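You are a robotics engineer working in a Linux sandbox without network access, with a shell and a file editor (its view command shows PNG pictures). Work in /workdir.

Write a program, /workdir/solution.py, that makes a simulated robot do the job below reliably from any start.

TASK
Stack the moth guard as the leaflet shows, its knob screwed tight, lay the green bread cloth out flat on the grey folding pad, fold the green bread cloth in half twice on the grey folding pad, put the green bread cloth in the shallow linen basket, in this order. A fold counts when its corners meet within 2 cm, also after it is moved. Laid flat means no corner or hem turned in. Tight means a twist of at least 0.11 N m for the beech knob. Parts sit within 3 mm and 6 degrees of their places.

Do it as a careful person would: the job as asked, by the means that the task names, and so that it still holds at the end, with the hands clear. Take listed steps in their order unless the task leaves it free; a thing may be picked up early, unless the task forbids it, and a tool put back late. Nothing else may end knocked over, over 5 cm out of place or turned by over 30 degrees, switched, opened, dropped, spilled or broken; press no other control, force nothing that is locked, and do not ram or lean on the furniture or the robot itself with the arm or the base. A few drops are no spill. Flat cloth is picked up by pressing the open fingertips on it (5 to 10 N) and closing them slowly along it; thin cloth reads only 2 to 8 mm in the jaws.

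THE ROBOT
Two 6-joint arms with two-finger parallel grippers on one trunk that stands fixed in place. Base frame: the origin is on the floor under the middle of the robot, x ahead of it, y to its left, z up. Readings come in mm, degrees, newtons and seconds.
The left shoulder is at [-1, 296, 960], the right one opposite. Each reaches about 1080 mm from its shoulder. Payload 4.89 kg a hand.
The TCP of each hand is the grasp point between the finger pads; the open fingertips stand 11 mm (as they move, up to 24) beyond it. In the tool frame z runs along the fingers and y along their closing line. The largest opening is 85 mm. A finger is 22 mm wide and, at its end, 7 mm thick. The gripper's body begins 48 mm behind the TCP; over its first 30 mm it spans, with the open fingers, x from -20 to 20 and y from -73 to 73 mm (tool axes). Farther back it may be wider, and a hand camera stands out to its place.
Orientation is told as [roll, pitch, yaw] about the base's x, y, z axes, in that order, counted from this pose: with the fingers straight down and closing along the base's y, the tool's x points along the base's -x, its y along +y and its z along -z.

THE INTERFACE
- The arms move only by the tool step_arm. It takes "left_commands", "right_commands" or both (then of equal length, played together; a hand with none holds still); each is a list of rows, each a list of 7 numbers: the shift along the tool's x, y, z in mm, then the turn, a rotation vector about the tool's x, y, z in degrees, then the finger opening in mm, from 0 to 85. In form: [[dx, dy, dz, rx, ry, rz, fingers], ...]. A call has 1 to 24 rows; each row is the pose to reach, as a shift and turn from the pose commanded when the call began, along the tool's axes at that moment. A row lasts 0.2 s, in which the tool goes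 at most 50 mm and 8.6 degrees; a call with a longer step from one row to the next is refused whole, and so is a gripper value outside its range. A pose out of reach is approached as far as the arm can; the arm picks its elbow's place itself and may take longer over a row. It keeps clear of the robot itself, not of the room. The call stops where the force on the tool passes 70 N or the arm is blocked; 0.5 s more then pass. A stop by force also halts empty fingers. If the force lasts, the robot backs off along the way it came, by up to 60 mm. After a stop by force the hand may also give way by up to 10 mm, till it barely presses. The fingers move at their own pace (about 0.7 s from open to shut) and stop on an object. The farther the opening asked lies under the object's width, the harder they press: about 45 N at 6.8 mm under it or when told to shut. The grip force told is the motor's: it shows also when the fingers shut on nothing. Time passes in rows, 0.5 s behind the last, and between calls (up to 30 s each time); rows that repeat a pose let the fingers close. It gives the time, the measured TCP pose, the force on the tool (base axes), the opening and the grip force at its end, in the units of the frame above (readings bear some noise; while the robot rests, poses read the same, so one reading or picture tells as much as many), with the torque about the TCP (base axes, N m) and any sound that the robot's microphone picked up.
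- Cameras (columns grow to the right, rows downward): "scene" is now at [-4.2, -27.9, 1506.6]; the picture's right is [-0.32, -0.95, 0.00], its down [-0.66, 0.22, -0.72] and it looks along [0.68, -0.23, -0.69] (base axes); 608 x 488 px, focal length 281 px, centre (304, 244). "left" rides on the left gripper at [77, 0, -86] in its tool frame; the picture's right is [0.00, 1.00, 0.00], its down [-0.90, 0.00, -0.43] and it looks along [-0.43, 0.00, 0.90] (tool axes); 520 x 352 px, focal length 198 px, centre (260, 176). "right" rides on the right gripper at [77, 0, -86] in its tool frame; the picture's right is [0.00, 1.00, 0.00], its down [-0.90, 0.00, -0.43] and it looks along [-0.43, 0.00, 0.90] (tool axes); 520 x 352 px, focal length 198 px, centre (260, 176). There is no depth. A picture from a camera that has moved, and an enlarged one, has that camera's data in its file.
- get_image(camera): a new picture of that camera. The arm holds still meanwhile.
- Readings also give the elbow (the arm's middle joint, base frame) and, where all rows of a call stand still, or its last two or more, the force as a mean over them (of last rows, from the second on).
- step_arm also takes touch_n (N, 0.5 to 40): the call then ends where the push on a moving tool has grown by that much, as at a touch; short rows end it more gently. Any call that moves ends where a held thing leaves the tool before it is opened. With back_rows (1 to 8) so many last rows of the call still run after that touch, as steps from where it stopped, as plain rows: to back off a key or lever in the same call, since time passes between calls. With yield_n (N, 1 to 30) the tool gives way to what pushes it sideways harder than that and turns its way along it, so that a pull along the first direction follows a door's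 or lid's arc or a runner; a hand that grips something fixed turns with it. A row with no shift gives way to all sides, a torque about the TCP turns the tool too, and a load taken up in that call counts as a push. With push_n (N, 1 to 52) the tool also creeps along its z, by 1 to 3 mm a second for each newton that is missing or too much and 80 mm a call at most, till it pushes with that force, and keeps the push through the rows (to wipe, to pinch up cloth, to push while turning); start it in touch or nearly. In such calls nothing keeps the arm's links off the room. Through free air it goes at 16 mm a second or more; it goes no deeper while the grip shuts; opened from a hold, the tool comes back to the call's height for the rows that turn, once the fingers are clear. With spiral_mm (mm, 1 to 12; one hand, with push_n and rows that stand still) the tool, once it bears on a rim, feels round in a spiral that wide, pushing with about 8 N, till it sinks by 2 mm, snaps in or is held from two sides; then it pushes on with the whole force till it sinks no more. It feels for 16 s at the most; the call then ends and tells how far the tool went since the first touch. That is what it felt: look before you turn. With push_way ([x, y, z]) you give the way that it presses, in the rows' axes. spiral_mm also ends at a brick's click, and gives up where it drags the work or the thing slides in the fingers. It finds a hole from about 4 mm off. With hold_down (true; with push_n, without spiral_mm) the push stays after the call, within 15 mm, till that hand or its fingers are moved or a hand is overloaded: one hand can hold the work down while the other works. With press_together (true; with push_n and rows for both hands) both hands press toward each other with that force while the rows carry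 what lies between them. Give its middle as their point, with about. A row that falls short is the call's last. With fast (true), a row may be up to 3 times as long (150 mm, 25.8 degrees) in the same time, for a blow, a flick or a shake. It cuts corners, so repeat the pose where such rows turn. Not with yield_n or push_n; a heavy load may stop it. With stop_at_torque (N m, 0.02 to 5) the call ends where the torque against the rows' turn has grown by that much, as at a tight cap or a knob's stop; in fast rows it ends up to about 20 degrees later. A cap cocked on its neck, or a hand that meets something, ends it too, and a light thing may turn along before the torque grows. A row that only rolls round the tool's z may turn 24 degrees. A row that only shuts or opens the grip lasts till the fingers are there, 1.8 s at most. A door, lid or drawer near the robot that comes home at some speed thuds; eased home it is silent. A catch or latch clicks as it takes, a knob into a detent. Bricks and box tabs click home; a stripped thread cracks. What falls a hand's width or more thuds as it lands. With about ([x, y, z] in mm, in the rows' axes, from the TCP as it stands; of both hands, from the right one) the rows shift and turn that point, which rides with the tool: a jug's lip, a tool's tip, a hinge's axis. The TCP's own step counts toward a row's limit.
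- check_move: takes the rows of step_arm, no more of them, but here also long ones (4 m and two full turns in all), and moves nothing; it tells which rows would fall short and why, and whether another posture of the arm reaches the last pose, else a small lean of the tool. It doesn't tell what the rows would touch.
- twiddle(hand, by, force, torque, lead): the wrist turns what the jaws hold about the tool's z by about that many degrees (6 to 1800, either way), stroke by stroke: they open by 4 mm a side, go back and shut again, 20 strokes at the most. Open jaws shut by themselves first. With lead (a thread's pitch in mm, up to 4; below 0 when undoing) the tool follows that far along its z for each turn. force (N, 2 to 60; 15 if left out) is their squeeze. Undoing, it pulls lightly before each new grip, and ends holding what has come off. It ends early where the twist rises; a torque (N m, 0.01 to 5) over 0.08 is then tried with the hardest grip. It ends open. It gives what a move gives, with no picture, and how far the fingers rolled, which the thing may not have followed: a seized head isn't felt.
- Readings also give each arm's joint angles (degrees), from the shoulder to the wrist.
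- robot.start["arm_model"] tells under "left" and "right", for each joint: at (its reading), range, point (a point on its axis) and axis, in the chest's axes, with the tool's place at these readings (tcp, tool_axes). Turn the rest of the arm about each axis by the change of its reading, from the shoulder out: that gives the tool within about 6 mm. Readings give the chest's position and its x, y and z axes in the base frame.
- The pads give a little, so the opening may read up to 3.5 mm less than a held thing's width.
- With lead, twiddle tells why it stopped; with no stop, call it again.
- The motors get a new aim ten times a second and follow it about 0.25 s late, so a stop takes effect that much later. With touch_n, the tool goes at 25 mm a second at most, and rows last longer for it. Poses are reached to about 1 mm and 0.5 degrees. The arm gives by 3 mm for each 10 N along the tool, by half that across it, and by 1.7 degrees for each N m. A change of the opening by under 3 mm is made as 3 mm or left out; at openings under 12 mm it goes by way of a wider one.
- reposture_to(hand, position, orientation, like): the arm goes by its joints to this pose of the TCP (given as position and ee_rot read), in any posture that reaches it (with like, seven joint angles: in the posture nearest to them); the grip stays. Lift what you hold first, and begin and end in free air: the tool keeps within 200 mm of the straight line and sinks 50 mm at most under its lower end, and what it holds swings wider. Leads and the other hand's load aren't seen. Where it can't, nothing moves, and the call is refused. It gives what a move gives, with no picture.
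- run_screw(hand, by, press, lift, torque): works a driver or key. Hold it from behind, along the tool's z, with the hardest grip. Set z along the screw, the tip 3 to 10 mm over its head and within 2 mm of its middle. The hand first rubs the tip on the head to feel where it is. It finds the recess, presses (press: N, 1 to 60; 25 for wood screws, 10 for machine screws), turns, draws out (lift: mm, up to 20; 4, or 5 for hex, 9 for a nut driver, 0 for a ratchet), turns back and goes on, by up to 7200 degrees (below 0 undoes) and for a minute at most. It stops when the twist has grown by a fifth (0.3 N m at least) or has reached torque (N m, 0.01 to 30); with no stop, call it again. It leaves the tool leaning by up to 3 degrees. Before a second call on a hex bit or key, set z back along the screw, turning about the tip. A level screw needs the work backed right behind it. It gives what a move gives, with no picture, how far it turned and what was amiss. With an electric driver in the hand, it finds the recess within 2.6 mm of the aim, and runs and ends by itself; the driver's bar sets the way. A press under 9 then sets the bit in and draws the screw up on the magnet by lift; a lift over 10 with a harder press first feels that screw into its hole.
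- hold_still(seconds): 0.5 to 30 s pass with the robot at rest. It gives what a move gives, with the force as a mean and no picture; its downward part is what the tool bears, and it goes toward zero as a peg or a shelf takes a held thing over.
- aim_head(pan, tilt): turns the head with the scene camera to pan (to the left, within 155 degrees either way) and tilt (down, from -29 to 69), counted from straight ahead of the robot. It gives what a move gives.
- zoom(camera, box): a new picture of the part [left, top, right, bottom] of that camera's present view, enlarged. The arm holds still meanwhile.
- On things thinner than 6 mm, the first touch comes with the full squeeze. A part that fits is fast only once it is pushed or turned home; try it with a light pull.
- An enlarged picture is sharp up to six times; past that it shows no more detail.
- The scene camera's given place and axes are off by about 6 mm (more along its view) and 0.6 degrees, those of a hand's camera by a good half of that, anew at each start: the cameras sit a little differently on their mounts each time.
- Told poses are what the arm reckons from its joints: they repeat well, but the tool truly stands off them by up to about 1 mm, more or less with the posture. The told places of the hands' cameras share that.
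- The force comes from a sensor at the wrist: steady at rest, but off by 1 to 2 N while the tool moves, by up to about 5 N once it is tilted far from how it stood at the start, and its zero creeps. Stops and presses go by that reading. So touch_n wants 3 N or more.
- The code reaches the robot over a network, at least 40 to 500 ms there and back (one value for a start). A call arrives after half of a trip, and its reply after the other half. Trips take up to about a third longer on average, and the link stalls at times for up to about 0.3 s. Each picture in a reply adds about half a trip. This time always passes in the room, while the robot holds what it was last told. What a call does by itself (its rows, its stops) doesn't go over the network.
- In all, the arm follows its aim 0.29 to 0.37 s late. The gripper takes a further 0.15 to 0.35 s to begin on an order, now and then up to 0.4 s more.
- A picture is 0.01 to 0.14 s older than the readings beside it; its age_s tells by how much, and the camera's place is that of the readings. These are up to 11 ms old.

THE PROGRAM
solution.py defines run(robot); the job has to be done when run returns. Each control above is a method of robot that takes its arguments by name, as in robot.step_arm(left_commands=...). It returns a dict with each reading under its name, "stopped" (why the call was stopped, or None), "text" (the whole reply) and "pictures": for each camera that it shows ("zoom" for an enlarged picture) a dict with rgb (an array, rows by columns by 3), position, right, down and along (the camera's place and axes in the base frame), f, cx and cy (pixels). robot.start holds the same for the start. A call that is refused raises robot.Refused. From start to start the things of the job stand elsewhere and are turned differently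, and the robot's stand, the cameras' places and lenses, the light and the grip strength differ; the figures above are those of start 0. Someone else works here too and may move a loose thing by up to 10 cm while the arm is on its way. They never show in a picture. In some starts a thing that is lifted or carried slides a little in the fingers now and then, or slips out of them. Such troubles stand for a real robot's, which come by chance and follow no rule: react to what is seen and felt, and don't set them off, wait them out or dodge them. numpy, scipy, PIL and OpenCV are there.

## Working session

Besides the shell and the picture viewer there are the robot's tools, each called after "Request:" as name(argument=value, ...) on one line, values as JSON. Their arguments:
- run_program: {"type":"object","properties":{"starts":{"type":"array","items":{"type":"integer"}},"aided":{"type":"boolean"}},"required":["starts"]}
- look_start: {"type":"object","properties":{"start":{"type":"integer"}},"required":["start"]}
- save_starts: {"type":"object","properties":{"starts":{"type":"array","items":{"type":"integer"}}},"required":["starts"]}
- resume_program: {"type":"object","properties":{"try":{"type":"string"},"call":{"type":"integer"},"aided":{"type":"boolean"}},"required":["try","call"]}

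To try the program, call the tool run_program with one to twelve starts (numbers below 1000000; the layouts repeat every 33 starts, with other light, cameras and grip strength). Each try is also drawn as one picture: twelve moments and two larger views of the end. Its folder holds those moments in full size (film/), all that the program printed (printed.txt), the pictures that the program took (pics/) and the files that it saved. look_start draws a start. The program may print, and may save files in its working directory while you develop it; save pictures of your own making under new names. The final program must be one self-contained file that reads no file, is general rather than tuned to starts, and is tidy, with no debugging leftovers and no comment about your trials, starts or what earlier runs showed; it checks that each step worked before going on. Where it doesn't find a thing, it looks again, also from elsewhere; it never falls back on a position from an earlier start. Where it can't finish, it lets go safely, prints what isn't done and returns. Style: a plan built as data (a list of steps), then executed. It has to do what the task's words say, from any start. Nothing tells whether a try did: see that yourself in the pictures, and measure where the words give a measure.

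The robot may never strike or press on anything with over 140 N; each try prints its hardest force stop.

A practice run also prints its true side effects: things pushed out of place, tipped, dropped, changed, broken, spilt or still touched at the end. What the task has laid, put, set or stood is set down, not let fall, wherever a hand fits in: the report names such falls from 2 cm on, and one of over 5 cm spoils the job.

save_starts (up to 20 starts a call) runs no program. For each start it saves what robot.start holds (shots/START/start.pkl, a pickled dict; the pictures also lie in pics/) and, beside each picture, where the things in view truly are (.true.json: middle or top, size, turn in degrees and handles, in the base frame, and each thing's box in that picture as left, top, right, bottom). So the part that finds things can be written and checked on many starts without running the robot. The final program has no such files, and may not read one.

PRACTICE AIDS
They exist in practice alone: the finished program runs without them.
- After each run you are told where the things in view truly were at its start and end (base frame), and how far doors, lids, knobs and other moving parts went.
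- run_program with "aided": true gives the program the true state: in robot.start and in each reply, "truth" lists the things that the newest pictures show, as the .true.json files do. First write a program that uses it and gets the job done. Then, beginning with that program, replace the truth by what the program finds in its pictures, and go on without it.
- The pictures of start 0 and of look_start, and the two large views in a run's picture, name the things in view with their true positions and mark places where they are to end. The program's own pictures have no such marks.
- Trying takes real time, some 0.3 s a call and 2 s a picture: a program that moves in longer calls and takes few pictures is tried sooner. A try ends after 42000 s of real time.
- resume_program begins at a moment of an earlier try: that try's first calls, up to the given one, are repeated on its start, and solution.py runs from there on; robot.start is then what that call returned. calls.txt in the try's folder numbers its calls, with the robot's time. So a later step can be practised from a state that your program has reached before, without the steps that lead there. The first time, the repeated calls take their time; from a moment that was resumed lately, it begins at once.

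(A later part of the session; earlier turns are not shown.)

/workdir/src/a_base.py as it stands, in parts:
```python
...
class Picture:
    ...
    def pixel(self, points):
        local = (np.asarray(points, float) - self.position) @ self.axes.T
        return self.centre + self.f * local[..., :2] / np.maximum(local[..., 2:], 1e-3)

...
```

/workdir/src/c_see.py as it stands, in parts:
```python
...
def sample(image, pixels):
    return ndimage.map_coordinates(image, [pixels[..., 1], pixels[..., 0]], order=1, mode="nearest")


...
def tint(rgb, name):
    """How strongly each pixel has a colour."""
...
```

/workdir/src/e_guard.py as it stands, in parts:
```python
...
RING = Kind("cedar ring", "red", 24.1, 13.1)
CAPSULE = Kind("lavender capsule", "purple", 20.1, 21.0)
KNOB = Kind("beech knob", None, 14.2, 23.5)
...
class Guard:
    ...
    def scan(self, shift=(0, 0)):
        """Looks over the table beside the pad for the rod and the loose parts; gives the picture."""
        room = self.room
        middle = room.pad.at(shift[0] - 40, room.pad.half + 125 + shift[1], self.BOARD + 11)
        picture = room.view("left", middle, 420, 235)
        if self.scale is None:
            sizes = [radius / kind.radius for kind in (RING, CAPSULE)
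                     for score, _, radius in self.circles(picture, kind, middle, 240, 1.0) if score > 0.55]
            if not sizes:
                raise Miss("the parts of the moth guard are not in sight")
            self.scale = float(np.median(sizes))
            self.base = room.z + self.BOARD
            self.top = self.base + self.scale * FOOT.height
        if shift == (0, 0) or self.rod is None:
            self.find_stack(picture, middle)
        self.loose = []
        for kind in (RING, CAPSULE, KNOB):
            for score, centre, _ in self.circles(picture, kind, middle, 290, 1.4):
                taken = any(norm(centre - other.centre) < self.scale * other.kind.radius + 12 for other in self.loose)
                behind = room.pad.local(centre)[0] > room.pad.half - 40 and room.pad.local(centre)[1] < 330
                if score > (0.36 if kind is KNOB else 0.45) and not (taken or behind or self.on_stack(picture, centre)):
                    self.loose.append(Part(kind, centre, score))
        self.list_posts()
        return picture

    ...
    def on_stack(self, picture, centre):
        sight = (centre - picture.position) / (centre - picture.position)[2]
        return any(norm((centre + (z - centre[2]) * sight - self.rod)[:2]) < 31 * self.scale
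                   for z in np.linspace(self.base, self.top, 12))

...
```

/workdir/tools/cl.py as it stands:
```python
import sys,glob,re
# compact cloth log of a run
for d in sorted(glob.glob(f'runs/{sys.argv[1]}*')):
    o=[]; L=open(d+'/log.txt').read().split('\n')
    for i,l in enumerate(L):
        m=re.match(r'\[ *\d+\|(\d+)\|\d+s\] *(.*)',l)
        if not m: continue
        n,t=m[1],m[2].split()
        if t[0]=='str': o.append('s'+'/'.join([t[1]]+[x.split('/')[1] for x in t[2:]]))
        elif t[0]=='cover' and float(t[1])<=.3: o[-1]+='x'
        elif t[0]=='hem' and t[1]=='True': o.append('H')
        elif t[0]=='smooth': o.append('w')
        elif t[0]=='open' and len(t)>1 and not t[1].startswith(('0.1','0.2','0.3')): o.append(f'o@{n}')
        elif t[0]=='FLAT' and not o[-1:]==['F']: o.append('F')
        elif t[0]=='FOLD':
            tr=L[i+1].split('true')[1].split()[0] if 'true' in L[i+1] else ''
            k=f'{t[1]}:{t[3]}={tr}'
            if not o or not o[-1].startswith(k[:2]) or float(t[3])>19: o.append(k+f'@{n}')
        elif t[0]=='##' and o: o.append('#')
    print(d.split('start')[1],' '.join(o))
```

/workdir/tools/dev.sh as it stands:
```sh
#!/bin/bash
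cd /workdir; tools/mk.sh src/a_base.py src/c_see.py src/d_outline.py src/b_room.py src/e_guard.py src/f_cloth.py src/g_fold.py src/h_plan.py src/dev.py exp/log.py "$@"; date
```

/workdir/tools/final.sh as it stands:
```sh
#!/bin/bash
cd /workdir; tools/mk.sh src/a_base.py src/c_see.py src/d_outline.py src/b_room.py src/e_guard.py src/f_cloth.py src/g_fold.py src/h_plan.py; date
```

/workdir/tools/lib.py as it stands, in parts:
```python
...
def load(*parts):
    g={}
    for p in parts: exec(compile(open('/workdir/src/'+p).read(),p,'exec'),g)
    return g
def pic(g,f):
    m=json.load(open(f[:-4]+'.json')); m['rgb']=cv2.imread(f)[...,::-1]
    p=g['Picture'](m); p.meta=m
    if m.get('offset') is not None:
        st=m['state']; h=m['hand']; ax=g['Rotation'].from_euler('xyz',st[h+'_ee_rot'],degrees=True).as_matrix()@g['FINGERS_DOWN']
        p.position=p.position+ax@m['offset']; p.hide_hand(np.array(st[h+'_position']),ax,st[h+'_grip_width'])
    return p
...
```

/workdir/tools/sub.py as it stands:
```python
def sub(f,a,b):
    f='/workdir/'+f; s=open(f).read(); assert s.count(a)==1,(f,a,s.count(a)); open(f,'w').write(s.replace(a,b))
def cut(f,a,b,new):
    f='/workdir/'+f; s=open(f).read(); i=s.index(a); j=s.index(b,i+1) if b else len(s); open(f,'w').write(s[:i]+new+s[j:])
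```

View /workdir/view/a.png

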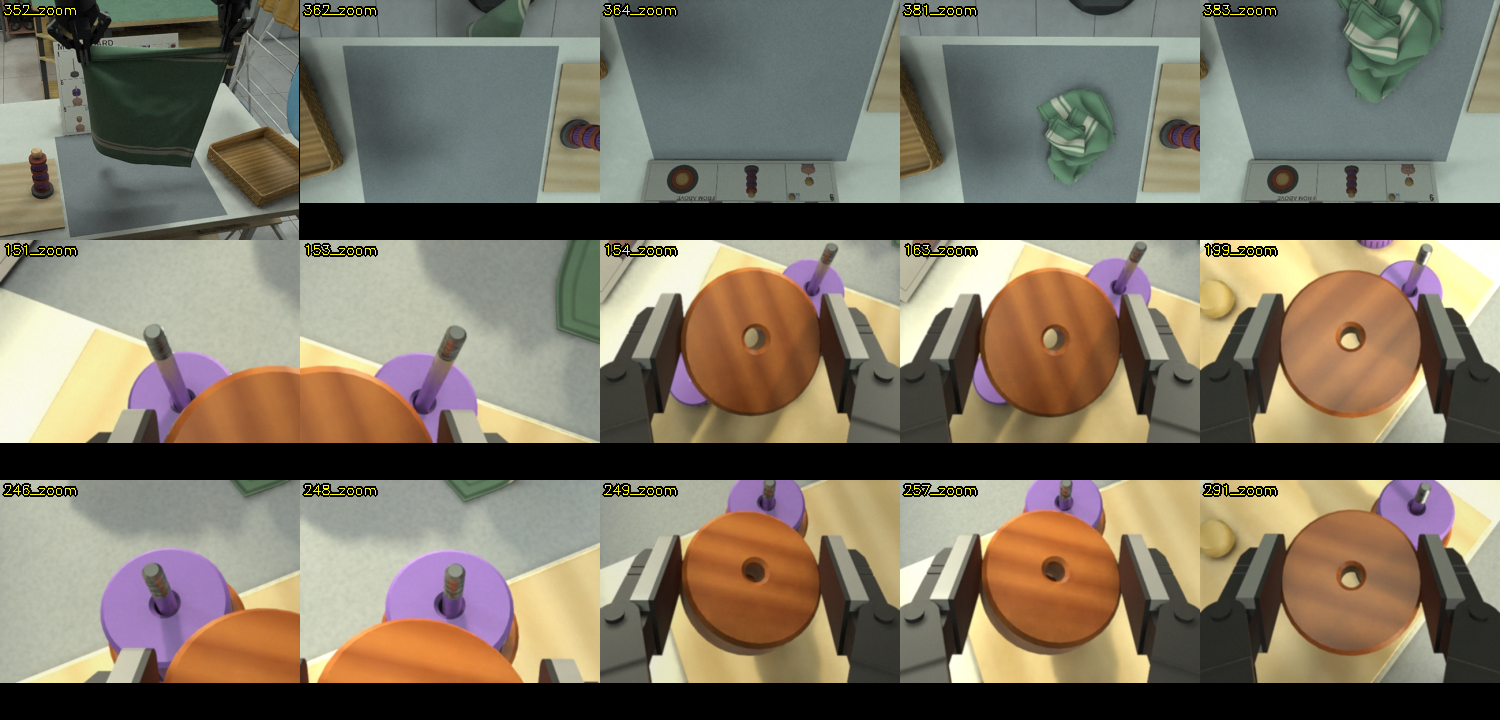

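```bash
cd /workdir && sed -n 1,75p src/c_see.py; cat exp/all.py; grep -n "_LIMIT" src/dev.py; cat tools/foldstat.py
```

```text
# ---------------------------------------------------------------- seeing

PAD_EDGE_BIAS = np.array([-0.3, 0.0, -1.4])


def log_colours(rgb, blur=0.7):
    """Brightness, green over red and green over blue, all as logarithms."""
    logs = np.log(cv2.GaussianBlur(rgb.astype(np.float32), (0, 0), blur) + 6)
    return logs.mean(-1), logs[..., 1] - logs[..., 0], logs[..., 1] - logs[..., 2]


def disc(radius):
    return cv2.getStructuringElement(cv2.MORPH_ELLIPSE, (2 * int(radius) + 1,) * 2)


def opened(mask, radius):
    return cv2.morphologyEx(mask.astype(np.uint8), cv2.MORPH_OPEN, disc(radius)) > 0


def closed(mask, radius):
    return cv2.morphologyEx(mask.astype(np.uint8), cv2.MORPH_CLOSE, disc(radius)) > 0


def largest(mask):
    labels, count = ndimage.label(mask)
    return labels == 1 + np.argmax(np.bincount(labels.ravel())[1:]) if count else mask


def sample(image, pixels):
    return ndimage.map_coordinates(image, [pixels[..., 1], pixels[..., 0]], order=1, mode="nearest")


def left_of(v):
    return np.stack([-v[..., 1], v[..., 0]], -1)


def blurred(image, sigma):
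    return cv2.GaussianBlur(np.asarray(image, np.float32), (0, 0), sigma)


def slopes(image, sigma):
    """The steps of an image along its columns and rows, scaled so that an edge gives its height."""
    down, across = np.gradient(blurred(image, sigma))
    return 2.5 * sigma * across, 2.5 * sigma * down


def tint(rgb, name):
    """How strongly each pixel has a colour."""
    light, over_red, over_blue = log_colours(rgb)
    return {"red": -over_red + 0.6 * np.minimum(over_blue, 0), "purple": -over_blue - 0.4 * np.maximum(over_red, 0),
            "yellow": over_blue - over_red / 2, "brown": over_blue / 2 - over_red, "grey": 2 * over_red - over_blue - light,
            "green": np.minimum(over_red + 0.45 * over_blue, 2 * over_blue + 0.45 * over_red + 0.1),
            "slate": -np.log(blurred(rgb.max(-1), 0.7) + 6)}[name]


class Plan:
    """One or several pictures redrawn on a level plane; columns run along x, rows along y."""

    def __init__(self, pictures, centre, half, cell=1.0):
        self.origin, self.z, self.cell = np.array(centre[:2], float) - half, centre[2], cell
        steps = np.arange(0, 2 * half + cell / 2, cell)
        self.xy = np.stack(np.meshgrid(steps, steps), -1) + self.origin
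        colours, weights = [], []
        for picture in pictures if isinstance(pictures, list) else [pictures]:
            pixels = picture.pixel(np.dstack([self.xy, np.full(self.xy.shape[:2], self.z)])).astype(np.float32)
            coarse = 0.4 * cell * picture.f / norm(picture.position - centre)
            rgb = cv2.GaussianBlur(picture.rgb, (0, 0), coarse) if coarse > 0.6 else picture.rgb
            depth = cv2.distanceTransform(np.pad(picture.free, 1).astype(np.uint8), cv2.DIST_L2, 3)[1:-1, 1:-1]
            colours.append(cv2.remap(rgb, pixels, None, cv2.INTER_CUBIC, borderMode=cv2.BORDER_REPLICATE))
            weights.append(cv2.remap(depth, pixels, None, cv2.INTER_NEAREST)[..., None].astype(float) ** 8 + 1e-3)
        self.rgb = np.rint(sum(c * w for c, w in zip(colours, weights)) / sum(weights)).astype(np.uint8)
        self.seen = sum(weights)[..., 0] > 0.1

_LIMIT=5400
_c2=Body.call
def _timed(self,name,**k):
    if _time.time()-_T0>_LIMIT: raise RuntimeError('time')
    return _c2(self,name,**k)
Body.call=_timed
def _run(robot):
    room=Room(Body(robot)); plan=make_plan(room)
    for part in ([s._replace(tries=5) for s in plan[:11]],plan[11:]):
        try: say('LEFT',[s.goal[:12] for s in execute(part,room.body)][:1])
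        except RuntimeError: say('TIME'); return
        except Exception: say('CRASH',_tb.format_exc()[-500:].replace('\n',' ')[-330:]); plan[3].let_go()
import sys,re; sys.path.insert(0,'tools')
from lib import *
g=load('a_base.py'); globals().update(g)
# per fold: lean, overhang in jaws, top minus bottom (x,y) per side
np.set_printoptions(linewidth=200)
f=lambda v:','.join(f'{x:.0f}' for x in np.atleast_1d(v))
out={1:[],2:[]}
for d in sorted(sum((glob.glob(f'runs/{a}_*') for a in sys.argv[1:]),[])):
    l=open(d+'/state.txt').readlines()[-1]; m=re.search(r"'edge':_fr\(np.array\((\[.*?\])\),([-\d.e]+)",l)
    if not m: continue
    E=Frame(np.array(eval(m[1])),float(m[2])); lean=eval(re.search(r"'lean':(\{.*?\})",l)[1])
    R={r['n']:r for r in map(json.loads,open(d+'/calls.jsonl'))}
    def C(n):
        c=np.array([t for t in R[n]['truth'] if 'own_corners' in t][0]['own_corners']); return np.c_[E.local(c),c[:,2]-E.centre[2]]
    def H(n,h):
        ax=Rotation.from_euler('xyz',R[n][h+'_ee_rot'],degrees=True).as_matrix()@FINGERS_DOWN; p=np.array(R[n][h+'_position'])+24*ax[:,2]; return np.r_[E.local(p),p[2]-E.centre[2]]
    n0=None
    for l in open(d+'/log.txt'):
        if '.clamp' in l: n0=int(l.split('|')[1]) if ',' in l else None
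        if 'FOLD' in l and n0 and 15<int(l.split('|')[1])-n0<20:
            n=int(l.split('|')[1]); k=int(l.split('FOLD')[1].split()[0])//2; a,b,c,e=C(n0-2),C(n0+2),C(n-6),C(n)
            top=np.argsort(a[:,0])[:2]; bot=np.argsort(a[:,0])[2:]; s=f'{d[-3:]}:{n} '
            ov=lambda i,h:norm((b[i]-H(n0+2,h))[[0,2]])
            if k==1:
                top=top[np.argsort(-a[top,1])]; bot=bot[np.argsort(-a[bot,1])]
                for i,j,h in zip(top,bot,HANDS): s+=f'| {h[0]} l{lean[h]} o{-a[i,0]:.0f}>{ov(i,h):.0f} in{abs(b[i,1]-H(n0+2,h)[1]):.0f} hb{H(n-6,h)[0]-c[j,0]:.0f} ht{H(n-6,h)[0]-e[i,0]:.0f} E {f((e[i]-e[j])[:2])} '
            else:
                top=top[np.argsort(e[top,2])]; bot=bot[np.argsort(a[bot,2])]; h='right'
                s+=f'l{lean[h]} o{f(-a[top,0])}>{f([ov(i,h) for i in top])} trail {f((a[bot[1]]-a[bot[0]])[:2])}>{f((e[bot[1]]-e[bot[0]])[:2])} top {f((e[top[1]]-e[top[0]])[:2])} hb{f(H(n-6,h)[0]-c[bot,0])} ht{H(n-6,h)[0]-e[top,0].mean():.0f} E {f((e[top].mean(0)-e[bot].mean(0))[:2])} max {np.linalg.norm(e[:,None]-e,axis=-1).max():.0f}'
            out[k].append(s); n0=None
for k in out: print('\n'.join(out[k])); print()
```

```bash
cd /workdir && python3 - <<'E'
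import sys; sys.path.insert(0,'tools')
from sub import *
sub('src/e_guard.py','''        self.loose = []
        for kind in (RING, CAPSULE, KNOB):
''','''        self.loose, green = [], tint(picture.rgb, "green")
        for kind in (RING, CAPSULE, KNOB):
''')
sub('src/e_guard.py','''                if score > (0.36 if kind is KNOB else 0.45) and not (taken or behind or self.on_stack(picture, centre)):
''','''                plain = score > 0.45 if kind.colour else (
                    score > 0.36 and sample(green, picture.pixel([centre]))[0] < np.median(green) + 0.16)
                if plain and not (taken or behind or self.on_stack(picture, centre)):
''')
E
cat > tools/kgreen.py <<'E'
import sys; sys.path.insert(0,'tools')
from lib import *
g=load('a_base.py','c_see.py'); globals().update(g)
K=[];C=[]
for d in sorted(glob.glob('runs/05[46]_start*')+glob.glob('runs/04[28]_start*')):
    ns=[int(l.split('|')[1]) for l in open(d+'/log.txt') if '.scan' in l]
    for n in ns[:1]+ns[4:5]+ns[-1:]:
        f=glob.glob(f'{d}/p{n:03d}_lz.png')
        if not f: continue
        p=pic(g,f[0]); gr=tint(p.rgb,'green')
        for t in p.meta.get('truth') or []:
            if t['name'] in('beech knob','green bread cloth'):
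                q=p.pixel([np.array(t['centre'])]); 
                if (q>5).all() and (q<p.size-5).all(): (K if 'knob' in t['name'] else C).append(sample(gr,q)[0]-np.median(gr))
print(len(K),np.percentile(K,(0,5,50,95,100)).round(2),len(C),np.percentile(C,(0,5,25,50,95,100)).round(2))
E
python3 tools/kgreen.py
```

```text
134 [-0.11 -0.08 -0.03  0.03  0.04] 71 [-0.05  0.01  0.23  0.26  0.32  0.36]
```

```bash
cd /workdir && sed -i 's/_LIMIT=5400/_LIMIT=6600/' exp/all.py && tools/dev.sh exp/all.py
```

```text
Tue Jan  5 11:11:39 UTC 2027
```

Request:
run_program(starts=[870,871,872,873,874,875,876,877,878,879,880,881], aided=true)

```text
start 870: the program ran to its end; ended at 1260 s after 517 calls; force stops 0; side effects: none; picture: runs/059_start870/film.png
truly, at the start (base frame, mm): moth guard foot middle [800.0, 90.0, 821.0], turned 15.0 degrees; cedar ring middle [627.0, 226.0, 758.0], turned -84.0 degrees; lavender capsule middle [785.0, 207.0, 762.0], turned -174.0 degrees; cedar ring middle [634.0, 146.0, 758.0], turned -84.0 degrees; lavender capsule middle [860.0, 249.0, 762.0], turned -84.0 degrees; cedar ring middle [706.0, 234.0, 758.0], turned -84.0 degrees; lavender capsule middle [897.0, 163.0, 762.0], turned -91.0 degrees; cedar ring middle [597.0, 65.0, 755.0], turned -109.0 degrees; beech knob middle [887.0, 79.0, 763.0], turned 101.0 degrees; green bread cloth middle [745.0, -182.0, 772.0], its own corners [[836.0, -133.0, 749.0], [761.0, -247.0, 744.0], [649.0, -241.0, 744.0], [786.0, -118.0, 767.0]], 20% lying open; grey folding pad top [826.0, -188.0, 743.0], turned -84.0 degrees; basket top [805.0, -564.0, 748.0], turned -88.0 degrees; shallow linen basket middle [805.0, -564.0, 767.0], turned -88.0 degrees; moth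 guard board middle [751.0, 157.0, 747.0], turned -84.0 degrees
truly, at the end (base frame, mm): moth guard foot middle [800.0, 89.0, 821.0], turned 15.0 degrees; cedar ring middle [801.0, 90.0, 806.0], turned -90.0 degrees; lavender capsule middle [801.0, 89.0, 790.0], turned 171.0 degrees; cedar ring middle [801.0, 89.0, 873.0], turned -79.0 degrees; lavender capsule middle [801.0, 89.0, 823.0], turned -94.0 degrees; cedar ring middle [800.0, 89.0, 773.0], turned -69.0 degrees; lavender capsule middle [801.0, 89.0, 857.0], turned -73.0 degrees; cedar ring middle [801.0, 89.0, 840.0], turned -119.0 degrees; beech knob middle [800.0, 89.0, 892.0], turned 77.0 degrees; green bread cloth middle [806.0, -561.0, 753.0], its own corners [[720.0, -474.0, 756.0], [729.0, -470.0, 749.0], [721.0, -487.0, 761.0], [722.0, -478.0, 760.0]], 26% lying open; grey folding pad top [826.0, -188.0, 743.0], turned -84.0 degrees; basket top [805.0, -564.0, 748.0], turned -88.0 degrees

start 871: the program ran to its end; ended at 1113 s after 491 calls; force stops 0; side effects: none; picture: runs/059_start871/film.png
truly, at the start (base frame, mm): moth guard foot middle [784.0, -60.0, 827.0], turned -85.0 degrees; cedar ring middle [644.0, 95.0, 754.0], turned -72.0 degrees; lavender capsule middle [811.0, 87.0, 758.0], turned -139.0 degrees; cedar ring middle [624.0, 1.0, 752.0], turned -102.0 degrees; lavender capsule middle [907.0, 109.0, 758.0], turned 1.0 degrees; cedar ring middle [734.0, 91.0, 754.0], turned -85.0 degrees; lavender capsule middle [890.0, 25.0, 758.0], turned -85.0 degrees; cedar ring middle [701.0, -74.0, 754.0], turned -150.0 degrees; beech knob middle [892.0, -54.0, 760.0], turned -85.0 degrees; green bread cloth middle [874.0, -309.0, 762.0], its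 own corners [[961.0, -268.0, 741.0], [915.0, -359.0, 738.0], [772.0, -380.0, 738.0], [871.0, -215.0, 781.0]], 23% lying open; grey folding pad top [855.0, -330.0, 738.0], turned -85.0 degrees; basket top [812.0, -706.0, 743.0], turned -92.0 degrees; moth guard board middle [778.0, 10.0, 742.0], turned -85.0 degrees; shallow linen basket middle [812.0, -706.0, 762.0], turned -92.0 degrees
truly, at the end (base frame, mm): moth guard foot middle [785.0, -60.0, 827.0], turned -86.0 degrees; cedar ring middle [785.0, -60.0, 849.0], turned -120.0 degrees; lavender capsule middle [784.0, -60.0, 791.0], turned -165.0 degrees; cedar ring middle [785.0, -59.0, 810.0], turned -96.0 degrees; lavender capsule middle [785.0, -60.0, 868.0], turned -12.0 degrees; cedar ring middle [785.0, -61.0, 771.0], turned -86.0 degrees; lavender capsule middle [784.0, -60.0, 829.0], turned -111.0 degrees; cedar ring middle [785.0, -59.0, 887.0], turned -177.0 degrees; beech knob middle [785.0, -60.0, 908.0], turned 46.0 degrees; green bread cloth middle [820.0, -709.0, 747.0], its own corners [[738.0, -630.0, 752.0], [740.0, -619.0, 744.0], [741.0, -620.0, 745.0], [740.0, -624.0, 747.0]], 26% lying open; grey folding pad top [855.0, -330.0, 738.0], turned -85.0 degrees; basket top [812.0, -706.0, 743.0], turned -92.0 degrees

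start 872: the program ran to its end; ended at 934 s after 451 calls; force stops 0; side effects: none; picture: runs/059_start872/film.png
truly, at the start (base frame, mm): moth guard foot middle [780.0, -43.0, 808.0], turned -91.0 degrees; cedar ring middle [654.0, 133.0, 745.0], turned -41.0 degrees; lavender capsule middle [819.0, 41.0, 749.0], turned -126.0 degrees; cedar ring middle [690.0, 36.0, 745.0], turned 29.0 degrees; lavender capsule middle [929.0, 106.0, 749.0], turned -27.0 degrees; cedar ring middle [744.0, 105.0, 745.0], turned -91.0 degrees; lavender capsule middle [919.0, 19.0, 749.0], turned -180.0 degrees; cedar ring middle [662.0, -56.0, 745.0], turned -91.0 degrees; beech knob middle [906.0, -78.0, 750.0], turned 163.0 degrees; green bread cloth middle [763.0, -304.0, 753.0], its own corners [[858.0, -287.0, 736.0], [801.0, -375.0, 731.0], [659.0, -351.0, 742.0], [796.0, -165.0, 733.0]], 24% lying open; grey folding pad top [821.0, -322.0, 730.0], turned -91.0 degrees; basket top [769.0, -697.0, 735.0], turned -67.0 degrees; moth guard board middle [780.0, 24.0, 734.0], turned -91.0 degrees; shallow linen basket middle [769.0, -697.0, 752.0], turned -67.0 degrees
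truly, at the end (base frame, mm): moth guard foot middle [780.0, -45.0, 808.0], turned -93.0 degrees; cedar ring middle [781.0, -45.0, 794.0], turned -51.0 degrees; lavender capsule middle [781.0, -44.0, 777.0], turned -128.0 degrees; cedar ring middle [780.0, -45.0, 861.0], turned 16.0 degrees; lavender capsule middle [780.0, -46.0, 844.0], turned -24.0 degrees; cedar ring middle [780.0, -44.0, 760.0], turned -98.0 degrees; lavender capsule middle [781.0, -45.0, 811.0], turned -163.0 degrees; cedar ring middle [781.0, -45.0, 828.0], turned -78.0 degrees; beech knob middle [780.0, -45.0, 880.0], turned 155.0 degrees; green bread cloth middle [788.0, -701.0, 739.0], its own corners [[677.0, -660.0, 744.0], [683.0, -649.0, 739.0], [679.0, -648.0, 738.0], [680.0, -648.0, 736.0]], 27% lying open; grey folding pad top [821.0, -322.0, 730.0], turned -91.0 degrees; basket top [769.0, -697.0, 735.0], turned -67.0 degrees

start 873: the program ran to its end; ended at 2251 s after 950 calls; force stops 0; side effects: none; picture: runs/059_start873/film.png
truly, at the start (base frame, mm): moth guard foot middle [753.0, -7.0, 827.0], turned 118.0 degrees; cedar ring middle [650.0, 166.0, 759.0], turned 25.0 degrees; lavender capsule middle [852.0, 130.0, 766.0], turned -116.0 degrees; cedar ring middle [665.0, 33.0, 762.0], turned -95.0 degrees; lavender capsule middle [915.0, 133.0, 766.0], turned -88.0 degrees; cedar ring middle [778.0, 93.0, 762.0], turned -92.0 degrees; lavender capsule middle [885.0, 41.0, 766.0], turned 56.0 degrees; cedar ring middle [656.0, -52.0, 760.0], turned 8.0 degrees; beech knob middle [915.0, -26.0, 767.0], turned -88.0 degrees; green bread cloth middle [851.0, -298.0, 773.0], its own corners [[942.0, -257.0, 758.0], [866.0, -357.0, 747.0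], [742.0, -346.0, 759.0], [899.0, -249.0, 773.0]], 21% lying open; basket top [789.0, -651.0, 751.0], turned -88.0 degrees; shallow linen basket middle [789.0, -651.0, 767.0], turned -88.0 degrees; moth guard board middle [805.0, 45.0, 751.0], turned -88.0 degrees
truly, at the end (base frame, mm): moth guard foot middle [753.0, -7.0, 827.0], turned 119.0 degrees; cedar ring middle [754.0, -6.0, 812.0], turned 14.0 degrees; lavender capsule middle [754.0, -7.0, 795.0], turned -126.0 degrees; cedar ring middle [754.0, -7.0, 881.0], turned -105.0 degrees; lavender capsule middle [753.0, -7.0, 864.0], turned -98.0 degrees; cedar ring middle [754.0, -7.0, 777.0], turned -96.0 degrees; lavender capsule middle [754.0, -6.0, 829.0], turned 56.0 degrees; cedar ring middle [754.0, -7.0, 846.0], turned 27.0 degrees; beech knob middle [753.0, -7.0, 900.0], turned -143.0 degrees; green bread cloth middle [791.0, -664.0, 756.0], its own corners [[707.0, -581.0, 761.0], [703.0, -584.0, 754.0], [713.0, -573.0, 753.0], [707.0, -584.0, 756.0]], 26% lying open; grey folding pad top [861.0, -299.0, 746.0], turned -88.0 degrees; basket top [789.0, -651.0, 751.0], turned -88.0 degrees

start 874: the program ran to its end; ended at 2219 s after 881 calls; force stops 0; side effects: none; picture: runs/059_start874/film.png
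truly, at the start (base frame, mm): moth guard foot middle [794.0, 45.0, 827.0], turned -88.0 degrees; cedar ring middle [676.0, 192.0, 762.0], turned -88.0 degrees; lavender capsule middle [922.0, 194.0, 766.0], turned 41.0 degrees; cedar ring middle [697.0, 91.0, 762.0], turned -39.0 degrees; lavender capsule middle [767.0, 193.0, 766.0], turned 98.0 degrees; cedar ring middle [787.0, 124.0, 762.0], turned 116.0 degrees; lavender capsule middle [932.0, 79.0, 766.0], turned -60.0 degrees; cedar ring middle [634.0, -5.0, 758.0], turned 70.0 degrees; beech knob middle [719.0, 2.0, 767.0], turned 113.0 degrees; green bread cloth middle [811.0, -217.0, 776.0], its own corners [[898.0, -199.0, 758.0], [824.0, -286.0, 747.0], [724.0, -253.0, 751.0], [854.0, -150.0, 790.0]], 18% lying open; basket top [819.0, -630.0, 751.0], turned -72.0 degrees; moth guard board middle [792.0, 113.0, 751.0], turned -88.0 degrees
truly, at the end (base frame, mm): moth guard foot middle [794.0, 46.0, 827.0], turned -88.0 degrees; cedar ring middle [794.0, 46.0, 812.0], turned -98.0 degrees; lavender capsule middle [794.0, 46.0, 829.0], turned 17.0 degrees; cedar ring middle [794.0, 46.0, 777.0], turned -29.0 degrees; lavender capsule middle [794.0, 46.0, 795.0], turned 93.0 degrees; cedar ring middle [794.0, 45.0, 881.0], turned 122.0 degrees; lavender capsule middle [794.0, 45.0, 864.0], turned -56.0 degrees; cedar ring middle [795.0, 46.0, 846.0], turned 75.0 degrees; beech knob middle [794.0, 46.0, 900.0], turned -151.0 degrees; green bread cloth middle [827.0, -635.0, 755.0], its own corners [[724.0, -577.0, 757.0], [730.0, -577.0, 758.0], [719.0, -581.0, 755.0], [724.0, -580.0, 756.0]], 26% lying open; grey folding pad top [847.0, -230.0, 746.0], turned -88.0 degrees; basket top [819.0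, -630.0, 751.0], turned -72.0 degrees

start 875: the program ran to its end; ended at 2452 s after 950 calls; force stops 0; side effects: lc cloth is still touched; picture: runs/059_start875/film.png
truly, at the start (base frame, mm): moth guard foot middle [770.0, -103.0, 823.0], turned -6.0 degrees; cedar ring middle [651.0, 76.0, 755.0], turned -152.0 degrees; lavender capsule middle [796.0, 20.0, 759.0], turned -6.0 degrees; cedar ring middle [611.0, -5.0, 755.0], turned -111.0 degrees; lavender capsule middle [899.0, 32.0, 759.0], turned -83.0 degrees; cedar ring middle [725.0, 43.0, 755.0], turned -94.0 degrees; lavender capsule middle [900.0, -50.0, 759.0], turned 134.0 degrees; cedar ring middle [623.0, -133.0, 755.0], turned -85.0 degrees; beech knob middle [863.0, -116.0, 760.0], turned -94.0 degrees; green bread cloth middle [792.0, -359.0, 767.0], its own corners [[892.0, -344.0, 743.0], [805.0, -443.0, 739.0], [688.0, -416.0, 739.0], [830.0, -233.0, 762.0]], 20% lying open; grey folding pad top [778.0, -386.0, 738.0], turned -94.0 degrees; basket top [696.0, -762.0, 744.0], turned -97.0 degrees; moth guard board middle [756.0, -38.0, 743.0], turned -94.0 degrees
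truly, at the end (base frame, mm): moth guard foot middle [769.0, -101.0, 823.0], turned -5.0 degrees; cedar ring middle [768.0, -100.0, 881.0], turned 172.0 degrees; lavender capsule middle [768.0, -101.0, 789.0], turned -16.0 degrees; cedar ring middle [768.0, -102.0, 807.0], turned -121.0 degrees; lavender capsule middle [768.0, -101.0, 826.0], turned -98.0 degrees; cedar ring middle [768.0, -101.0, 771.0], turned -98.0 degrees; lavender capsule middle [768.0, -101.0, 862.0], turned 133.0 degrees; cedar ring middle [769.0, -101.0, 844.0], turned -85.0 degrees; beech knob middle [769.0, -101.0, 900.0], turned -95.0 degrees; green bread cloth middle [619.0, -382.0, 730.0], its own corners [[476.0, -228.0, 774.0], [755.0, -242.0, 739.0], [762.0, -591.0, 739.0], [511.0, -503.0, 634.0]], 70% lying open; grey folding pad top [778.0, -386.0, 738.0], turned -94.0 degrees; basket top [696.0, -762.0, 744.0], turned -97.0 degrees; moth guard board middle [756.0, -38.0, 743.0], turned -94.0 degrees; moth guard leaflet middle [1033.0, -314.0, 871.0], turned -92.0 degrees

start 876: the program ran to its end; ended at 1173 s after 481 calls; force stops 0; side effects: none; picture: runs/059_start876/film.png
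truly, at the start (base frame, mm): moth guard foot middle [754.0, -88.0, 826.0], turned -94.0 degrees; cedar ring middle [611.0, 102.0, 758.0], turned 114.0 degrees; lavender capsule middle [723.0, -2.0, 765.0], turned 99.0 degrees; cedar ring middle [607.0, -38.0, 759.0], turned 158.0 degrees; lavender capsule middle [897.0, -3.0, 765.0], turned -41.0 degrees; cedar ring middle [806.0, -14.0, 761.0], turned -26.0 degrees; lavender capsule middle [790.0, 64.0, 765.0], turned 83.0 degrees; cedar ring middle [594.0, -117.0, 758.0], turned -95.0 degrees; beech knob middle [878.0, -123.0, 766.0], turned 127.0 degrees; green bread cloth middle [791.0, -355.0, 772.0], its own corners [[891.0, -352.0, 754.0], [807.0, -436.0, 746.0], [703.0, -349.0, 758.0], [829.0, -300.0, 776.0]], 19% lying open; basket top [708.0, -775.0, 751.0], turned -100.0 degrees; moth guard board middle [759.0, -23.0, 750.0], turned -94.0 degrees
truly, at the end (base frame, mm): moth guard foot middle [752.0, -86.0, 826.0], turned -93.0 degrees; cedar ring middle [752.0, -86.0, 881.0], turned 87.0 degrees; lavender capsule middle [752.0, -86.0, 794.0], turned 96.0 degrees; cedar ring middle [752.0, -86.0, 846.0], turned -160.0 degrees; lavender capsule middle [752.0, -86.0, 863.0], turned -22.0 degrees; cedar ring middle [752.0, -86.0, 776.0], turned -34.0 degrees; lavender capsule middle [752.0, -86.0, 829.0], turned 84.0 degrees; cedar ring middle [752.0, -86.0, 811.0], turned -106.0 degrees; beech knob middle [752.0, -86.0, 899.0], turned 135.0 degrees; green bread cloth middle [711.0, -778.0, 754.0], its own corners [[647.0, -680.0, 753.0], [647.0, -684.0, 757.0], [642.0, -688.0, 757.0], [645.0, -678.0, 751.0]], 26% lying open; grey folding pad top [779.0, -370.0, 746.0], turned -94.0 degrees;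 basket top [708.0, -775.0, 751.0], turned -100.0 degrees

start 877: the program ran to its end; ended at 938 s after 450 calls; force stops 0; side effects: none; picture: runs/059_start877/film.png
truly, at the start (base frame, mm): moth guard foot middle [802.0, -36.0, 821.0], turned -96.0 degrees; cedar ring middle [702.0, 130.0, 751.0], turned -96.0 degrees; lavender capsule middle [909.0, 30.0, 755.0], turned 97.0 degrees; cedar ring middle [693.0, 46.0, 751.0], turned -96.0 degrees; lavender capsule middle [936.0, 104.0, 755.0], turned -96.0 degrees; cedar ring middle [782.0, 121.0, 751.0], turned -96.0 degrees; lavender capsule middle [802.0, 35.0, 755.0], turned 165.0 degrees; cedar ring middle [677.0, -55.0, 751.0], turned -76.0 degrees; beech knob middle [889.0, -82.0, 757.0], turned -9.0 degrees; green bread cloth middle [768.0, -299.0, 761.0], its own corners [[892.0, -282.0, 736.0], [799.0, -374.0, 736.0], [665.0, -330.0, 736.0], [745.0, -204.0, 785.0]], 22% lying open; basket top [705.0, -680.0, 740.0], turned -95.0 degrees; moth guard board middle [810.0, 33.0, 739.0], turned -96.0 degrees
truly, at the end (base frame, mm): moth guard foot middle [802.0, -36.0, 821.0], turned -97.0 degrees; cedar ring middle [802.0, -36.0, 879.0], turned -112.0 degrees; lavender capsule middle [802.0, -36.0, 823.0], turned 82.0 degrees; cedar ring middle [802.0, -36.0, 842.0], turned -97.0 degrees; lavender capsule middle [802.0, -36.0, 861.0], turned -107.0 degrees; cedar ring middle [802.0, -36.0, 767.0], turned -110.0 degrees; lavender capsule middle [802.0, -35.0, 786.0], turned 180.0 degrees; cedar ring middle [802.0, -35.0, 805.0], turned -77.0 degrees; beech knob middle [802.0, -36.0, 899.0], turned 89.0 degrees; green bread cloth middle [705.0, -680.0, 744.0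], its own corners [[635.0, -587.0, 744.0], [631.0, -594.0, 746.0], [626.0, -595.0, 747.0], [628.0, -587.0, 742.0]], 26% lying open; grey folding pad top [815.0, -315.0, 735.0], turned -96.0 degrees; basket top [705.0, -680.0, 740.0], turned -95.0 degrees

start 878: the program ran to its end; ended at 1908 s after 781 calls; force stops 0; side effects: none; picture: runs/059_start878/film.png
truly, at the start (base frame, mm): moth guard foot middle [766.0, -73.0, 823.0], turned -105.0 degrees; cedar ring middle [639.0, 140.0, 750.0], turned -162.0 degrees; lavender capsule middle [880.0, 41.0, 758.0], turned 80.0 degrees; cedar ring middle [643.0, 6.0, 754.0], turned -96.0 degrees; lavender capsule middle [795.0, 15.0, 758.0], turned -105.0 degrees; cedar ring middle [732.0, 76.0, 754.0], turned -96.0 degrees; lavender capsule middle [878.0, -16.0, 758.0], turned -96.0 degrees; cedar ring middle [634.0, -73.0, 754.0], turned -96.0 degrees; beech knob middle [865.0, -90.0, 759.0], turned -96.0 degrees; green bread cloth middle [721.0, -345.0, 764.0], its own corners [[838.0, -345.0, 739.0], [742.0, -418.0, 739.0], [617.0, -387.0, 739.0], [781.0, -232.0, 739.0]], 23% lying open; grey folding pad top [767.0, -355.0, 738.0], turned -96.0 degrees; basket top [692.0, -764.0, 743.0], turned -104.0 degrees; shallow linen basket middle [692.0, -764.0, 759.0], turned -104.0 degrees; moth guard board middle [761.0, -7.0, 742.0], turned -96.0 degrees
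truly, at the end (base frame, mm): moth guard foot middle [766.0, -73.0, 823.0], turned -105.0 degrees; cedar ring middle [767.0, -73.0, 844.0], turned -171.0 degrees; lavender capsule middle [767.0, -73.0, 863.0], turned 93.0 degrees; cedar ring middle [767.0, -74.0, 881.0], turned -114.0 degrees; lavender capsule middle [766.0, -73.0, 789.0], turned -116.0 degrees; cedar ring middle [766.0, -73.0, 770.0], turned -92.0 degrees; lavender capsule middle [767.0, -73.0, 826.0], turned -101.0 degrees; cedar ring middle [767.0, -74.0, 807.0], turned -83.0 degrees; beech knob middle [766.0, -73.0, 901.0], turned 126.0 degrees; green bread cloth middle [696.0, -780.0, 746.0], its own corners [[632.0, -684.0, 747.0], [635.0, -673.0, 743.0], [636.0, -676.0, 745.0], [645.0, -677.0, 749.0]], 26% lying open; grey folding pad top [767.0, -355.0, 738.0], turned -96.0 degrees; basket top [692.0, -764.0, 743.0], turned -104.0 degrees

start 879: the program ran to its end; ended at 2397 s after 963 calls; force stops 0; side effects: none; picture: runs/059_start879/film.png
truly, at the start (base frame, mm): moth guard foot middle [841.0, 27.0, 821.0], turned -167.0 degrees; cedar ring middle [670.0, 167.0, 755.0], turned -84.0 degrees; lavender capsule middle [792.0, 109.0, 759.0], turned 83.0 degrees; cedar ring middle [707.0, 72.0, 755.0], turned -41.0 degrees; lavender capsule middle [901.0, 187.0, 759.0], turned -30.0 degrees; cedar ring middle [818.0, 187.0, 755.0], turned -132.0 degrees; lavender capsule middle [900.0, 114.0, 759.0], turned -84.0 degrees; cedar ring middle [738.0, -3.0, 755.0], turned 0.0 degrees; beech knob middle [602.0, 38.0, 752.0], turned -167.0 degrees; green bread cloth middle [866.0, -220.0, 767.0], its own corners [[970.0, -179.0, 762.0], [911.0, -295.0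, 740.0], [807.0, -287.0, 749.0], [863.0, -109.0, 779.0]], 20% lying open; grey folding pad top [842.0, -243.0, 740.0], turned -86.0 degrees; basket top [812.0, -631.0, 745.0], turned -97.0 degrees; moth guard board middle [790.0, 97.0, 744.0], turned -84.0 degrees; shallow linen basket middle [812.0, -631.0, 762.0], turned -97.0 degrees
truly, at the end (base frame, mm): moth guard foot middle [840.0, 28.0, 821.0], turned -166.0 degrees; cedar ring middle [840.0, 28.0, 806.0], turned -83.0 degrees; lavender capsule middle [840.0, 28.0, 788.0], turned 74.0 degrees; cedar ring middle [840.0, 27.0, 771.0], turned -55.0 degrees; lavender capsule middle [840.0, 28.0, 823.0], turned -35.0 degrees; cedar ring middle [839.0, 29.0, 875.0], turned -140.0 degrees; lavender capsule middle [840.0, 28.0, 858.0], turned -92.0 degrees; cedar ring middle [840.0, 28.0, 840.0], turned 5.0 degrees; beech knob middle [840.0, 28.0, 894.0], turned 78.0 degrees; green bread cloth middle [809.0, -639.0, 748.0], its own corners [[741.0, -542.0, 747.0], [743.0, -545.0, 749.0], [740.0, -548.0, 755.0], [737.0, -542.0, 745.0]], 26% lying open; grey folding pad top [842.0, -243.0, 740.0], turned -86.0 degrees; basket top [812.0, -631.0, 745.0], turned -97.0 degrees

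start 880: the program ran to its end; ended at 1195 s after 540 calls; force stops 0; side effects: none; picture: runs/059_start880/film.png
truly, at the start (base frame, mm): moth guard foot middle [809.0, -20.0, 834.0], turned 56.0 degrees; cedar ring middle [618.0, 148.0, 762.0], turned 82.0 degrees; lavender capsule middle [814.0, 127.0, 769.0], turned -89.0 degrees; cedar ring middle [709.0, 38.0, 765.0], turned 99.0 degrees; lavender capsule middle [888.0, 128.0, 769.0], turned -89.0 degrees; cedar ring middle [738.0, 126.0, 765.0], turned -89.0 degrees; lavender capsule middle [903.0, 41.0, 769.0], turned -124.0 degrees; cedar ring middle [677.0, -75.0, 763.0], turned -89.0 degrees; beech knob middle [885.0, -22.0, 770.0], turned -89.0 degrees; green bread cloth middle [811.0, -282.0, 776.0], its own corners [[904.0, -291.0, 761.0], [837.0, -361.0, 750.0], [710.0, -303.0, 750.0], [818.0, -226.0, 809.0]], 19% lying open; basket top [762.0, -681.0, 754.0], turned -89.0 degrees; moth guard board middle [775.0, 47.0, 753.0], turned -89.0 degrees; shallow linen basket middle [762.0, -681.0, 772.0], turned -89.0 degrees
truly, at the end (base frame, mm): moth guard foot middle [808.0, -19.0, 834.0], turned 56.0 degrees; cedar ring middle [808.0, -18.0, 818.0], turned 36.0 degrees; lavender capsule middle [808.0, -18.0, 800.0], turned -122.0 degrees; cedar ring middle [809.0, -18.0, 781.0], turned 99.0 degrees; lavender capsule middle [809.0, -18.0, 837.0], turned -94.0 degrees; cedar ring middle [808.0, -18.0, 892.0], turned -94.0 degrees; lavender capsule middle [808.0, -19.0, 874.0], turned -118.0 degrees; cedar ring middle [808.0, -19.0, 855.0], turned -83.0 degrees; beech knob middle [808.0, -19.0, 912.0], turned 129.0 degrees; green bread cloth middle [766.0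, -682.0, 759.0], its own corners [[675.0, -600.0, 755.0], [680.0, -602.0, 762.0], [682.0, -602.0, 758.0], [689.0, -593.0, 757.0]], 27% lying open; grey folding pad top [824.0, -297.0, 749.0], turned -89.0 degrees; basket top [762.0, -681.0, 754.0], turned -89.0 degrees

start 881: the program ran to its end; ended at 1001 s after 444 calls; force stops 0; side effects: none; picture: runs/059_start881/film.png
truly, at the start (base frame, mm): moth guard foot middle [787.0, -51.0, 835.0], turned -91.0 degrees; cedar ring middle [649.0, 129.0, 764.0], turned -147.0 degrees; lavender capsule middle [833.0, 95.0, 768.0], turned -91.0 degrees; cedar ring middle [669.0, 18.0, 764.0], turned -91.0 degrees; lavender capsule middle [911.0, 93.0, 768.0], turned -91.0 degrees; cedar ring middle [760.0, 26.0, 764.0], turned -107.0 degrees; lavender capsule middle [927.0, 16.0, 768.0], turned -107.0 degrees; cedar ring middle [663.0, -62.0, 764.0], turned 144.0 degrees; beech knob middle [871.0, -74.0, 769.0], turned 7.0 degrees; green bread cloth middle [788.0, -318.0, 772.0], its own corners [[888.0, -304.0, 753.0], [820.0, -395.0, 748.0], [710.0, -376.0, 756.0], [817.0, -232.0, 762.0]], 22% lying open; basket top [746.0, -716.0, 752.0], turned -85.0 degrees; moth guard board middle [789.0, 15.0, 752.0], turned -91.0 degrees
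truly, at the end (base frame, mm): moth guard foot middle [788.0, -51.0, 835.0], turned -92.0 degrees; cedar ring middle [788.0, -51.0, 818.0], turned -171.0 degrees; lavender capsule middle [787.0, -50.0, 799.0], turned -102.0 degrees; cedar ring middle [787.0, -51.0, 895.0], turned -97.0 degrees; lavender capsule middle [787.0, -50.0, 838.0], turned -139.0 degrees; cedar ring middle [788.0, -51.0, 780.0], turned -117.0 degrees; lavender capsule middle [787.0, -51.0, 876.0], turned -112.0 degrees; cedar ring middle [787.0, -51.0, 857.0], turned 120.0 degrees; beech knob middle [788.0, -51.0, 915.0], turned 49.0 degrees; green bread cloth middle [748.0, -725.0, 756.0], its own corners [[666.0, -642.0, 756.0], [660.0, -648.0, 757.0], [664.0, -641.0, 753.0], [667.0, -638.0, 754.0]], 26% lying open; grey folding pad top [825.0, -331.0, 747.0], turned -91.0 degrees; basket top [746.0, -716.0, 752.0], turned -85.0 degrees
```

```bash
cd /workdir; tools/final.sh >/dev/null; python3 tools/cl.py 059 | cut -c1-1100
```

```text
870 s519/27/13 s313/28/17 o@333 H s339/43/27 o@366 s519/17/11 s314/17/18 F 2:11=[6,19]@455 4:11=19@493
871 s519/11/19 s316/12/11x s519/11/17 s291/11/12x s519/19/19 s318/18/11 F w F 2:10=[9,17]@429 4:8=11@467
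872 s519/23/12 s313/21/19 o@325 H s339/21/19 F 2:16=[9,14]@389 4:13=14@427
873 s519/15/13 s301/16/33 F 2:13=[2,3]@341 4:19=25@379 # # s400/125/19 s321/96/149x # s519/18/10 s306/17/17 F w w F 2:17=[4,11]@592 # o@597 H s343/15/12x s519/28/16 s310/28/5 o@723 s519/22/16 s442/24/37x s519/18/10 s316/19/7x s519/14/17 s316/15/18 F w F 2:10=[5,7]@888 4:10=17@926
874 s519/13/19 s314/13/18 F 2:17=[11,11]@421 # o@426 s519/11/19 s333/12/16 o@520 H s343/18/16 o@553 s509/27/18 s462/27/14x s519/15/18 s318/16/16 F 2:8=[5,18]@673 2:35=[11,14]@685 # o@690 # o@695 s519/15/18 s320/15/18 F 2:8=[5,8]@819 2:31=[5,9]@831 4:9=12@857
875 s489/56/8 s274/55/19x s516/44/20 s293/45/21 # # o@416 s515/24/4 s320/23/15 s519/11/9 s328/12/17 o@575 s508/29/17 s313/29/28 o@631 s504/43/19 s344/44/18 o@682 # o@687 s504/23/17 s290/22/42x s519/22/16 s314/21/15 o@788 H s335/20/20 s519/13/19 s319/12/41 o@914 s512/26/21 s303/25/5
876 s519/19/11 s313/19/16 H s333/25/16 F 2:12=[9,10]@419 4:6=9@457
877 s519/18/21 s317/17/19 F w F w F o@338 # F w F w F 2:11=[7,10]@388 4:8=12@426
878 s517/18/9 s293/18/13 F 2:12=[11,17]@361 4:19=18@399 # # s519/15/15 s324/15/14 F 2:8=[7,9]@512 2:27=[8,9]@524 4:26=15@550 # # s519/20/15 s318/20/16 o@655 H s345/17/18 F 2:13=[12,18]@719 4:12=20@757
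879 s466/20/86 s304/21/21x s519/17/18 s320/18/17 o@362 s519/15/17 s318/15/21 o@442 # # s519/17/14 s316/17/14 o@586 H s345/16/17 o@619 s506/17/15 s312/15/20 F w F w F 2:13=[6,11]@720 4:20=24@758 # # s519/9/13 s331/10/20 F w F 2:10=[7,13]@901 4:6=10@939
880 s519/16/10 s314/16/14x s519/22/18 s319/21/16 s519/17/15 s321/16/17 F 2:10=[7,12]@478 4:13=17@516
881 s513/26/18 s310/26/18 F 2:14=[6,6]@382 4:16=16@420
```

```bash
cd /workdir && python3 tools/foldstat.py 059
```

```text
870:455 | l l48 o16>13 in14 hb18 ht19 E 1,-6 | r l48 o10>10 in14 hb32 ht14 E 18,-5 
871:429 | l l48 o15>12 in16 hb18 ht18 E -0,-5 | r l48 o10>15 in14 hb30 ht15 E 14,-8 
872:389 | l l48 o14>11 in19 hb25 ht27 E -2,-4 | r l48 o15>15 in12 hb27 ht16 E 11,-8 
873:341 | l l48 o14>12 in16 hb25 ht27 E -2,-1 | r l48 o14>14 in16 hb23 ht23 E 1,1 
873:592 | l l48 o14>9 in20 hb26 ht24 E 3,1 | r l48 o14>14 in15 hb31 ht21 E 11,-0 
873:888 | l l48 o13>10 in18 hb27 ht25 E 2,2 | r l48 o11>15 in14 hb26 ht20 E 7,-0 
874:421 | l l48 o15>12 in16 hb25 ht33 E -8,-7 | r l48 o12>14 in13 hb27 ht17 E 10,-5 
874:673 | l l48 o13>11 in29 hb21 ht14 E 7,5 | r l48 o13>18 in10 hb25 ht23 E 2,4 
874:819 | l l48 o14>10 in16 hb27 ht25 E 2,-4 | r l48 o13>17 in12 hb28 ht20 E 8,-2 
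876:419 | l l48 o14>11 in17 hb38 ht46 E -8,-4 | r l42 o13>14 in13 hb24 ht17 E 7,-8 
877:388 | l l48 o15>15 in12 hb8 ht18 E -9,-5 | r l45 o12>18 in13 hb24 ht19 E 6,-4 
878:361 | l l48 o14>12 in17 hb33 ht46 E -13,-11 | r l32 o13>16 in13 hb25 ht18 E 7,-8 
878:512 | l l48 o16>12 in22 hb27 ht34 E -6,-5 | r l32 o11>18 in11 hb25 ht20 E 5,-6 
878:719 | l l48 o15>11 in16 hb33 ht47 E -14,-11 | r l32 o14>17 in14 hb24 ht17 E 5,-10 
879:720 | l l48 o13>7 in23 hb33 ht36 E -5,-3 | r l48 o16>17 in12 hb27 ht18 E 9,-5 
879:901 | l l48 o13>11 in14 hb27 ht14 E 13,-4 | r l48 o16>16 in11 hb26 ht19 E 6,-2 
880:478 | l l48 o13>11 in16 hb19 ht24 E -5,-4 | r l48 o12>14 in13 hb27 ht18 E 10,-7 
881:382 | l l48 o14>14 in17 hb26 ht30 E -3,-5 | r l48 o14>16 in14 hb25 ht20 E 5,-4 

870:493 l48 o18,10>19,14 trail 5,18>-2,13 top 9,0 hb26,28 ht21 E 6,-5 max 19
871:467 l48 o6,11>19,15 trail 8,16>1,4 top 7,-2 hb25,25 ht20 E 4,-1 max 11
872:427 l48 o10,12>19,17 trail 9,12>-0,2 top 6,-11 hb27,26 ht22 E 4,-3 max 14
873:379 l48 o17,17>17,19 trail -2,3>13,-17 top -1,-3 hb25,12 ht18 E 1,-14 max 25
873:926 l48 o11,16>17,19 trail -2,8>14,-10 top -4,2 hb26,11 ht18 E -0,-3 max 17
874:857 l48 o14,13>22,23 trail 2,10>5,-3 top 1,3 hb25,20 ht26 E -4,6 max 12
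876:457 l42 o17,15>21,20 trail 7,5>0,-2 top 3,-6 hb28,26 ht23 E 4,-2 max 9
877:426 l45 o17,13>21,19 trail 4,8>3,-4 top 4,-6 hb27,23 ht21 E 4,-4 max 12
878:399 l32 o9,18>19,23 trail 8,7>-1,-1 top -12,14 hb29,30 ht25 E 5,-3 max 18
878:550 l32 o24,21>33,34 trail 6,5>8,-13 top 2,-5 hb30,23 ht33 E -7,-3 max 15
878:757 l32 o9,20>19,25 trail 8,5>-3,1 top -13,16 hb26,30 ht26 E 2,2 max 20
879:758 l48 o13,12>15,18 trail 5,8>16,-18 top -0,-5 hb25,9 ht15 E 2,-10 max 24
879:939 l48 o14,13>21,18 trail 3,7>3,1 top 6,-4 hb25,23 ht24 E 1,2 max 10
880:516 l48 o14,15>20,20 trail 6,10>10,-13 top -0,-1 hb25,15 ht20 E -0,-3 max 17
881:420 l48 o17,12>19,18 trail 3,5>2,-5 top 5,-6 hb26,23 ht21 E 3,-8 max 16
```

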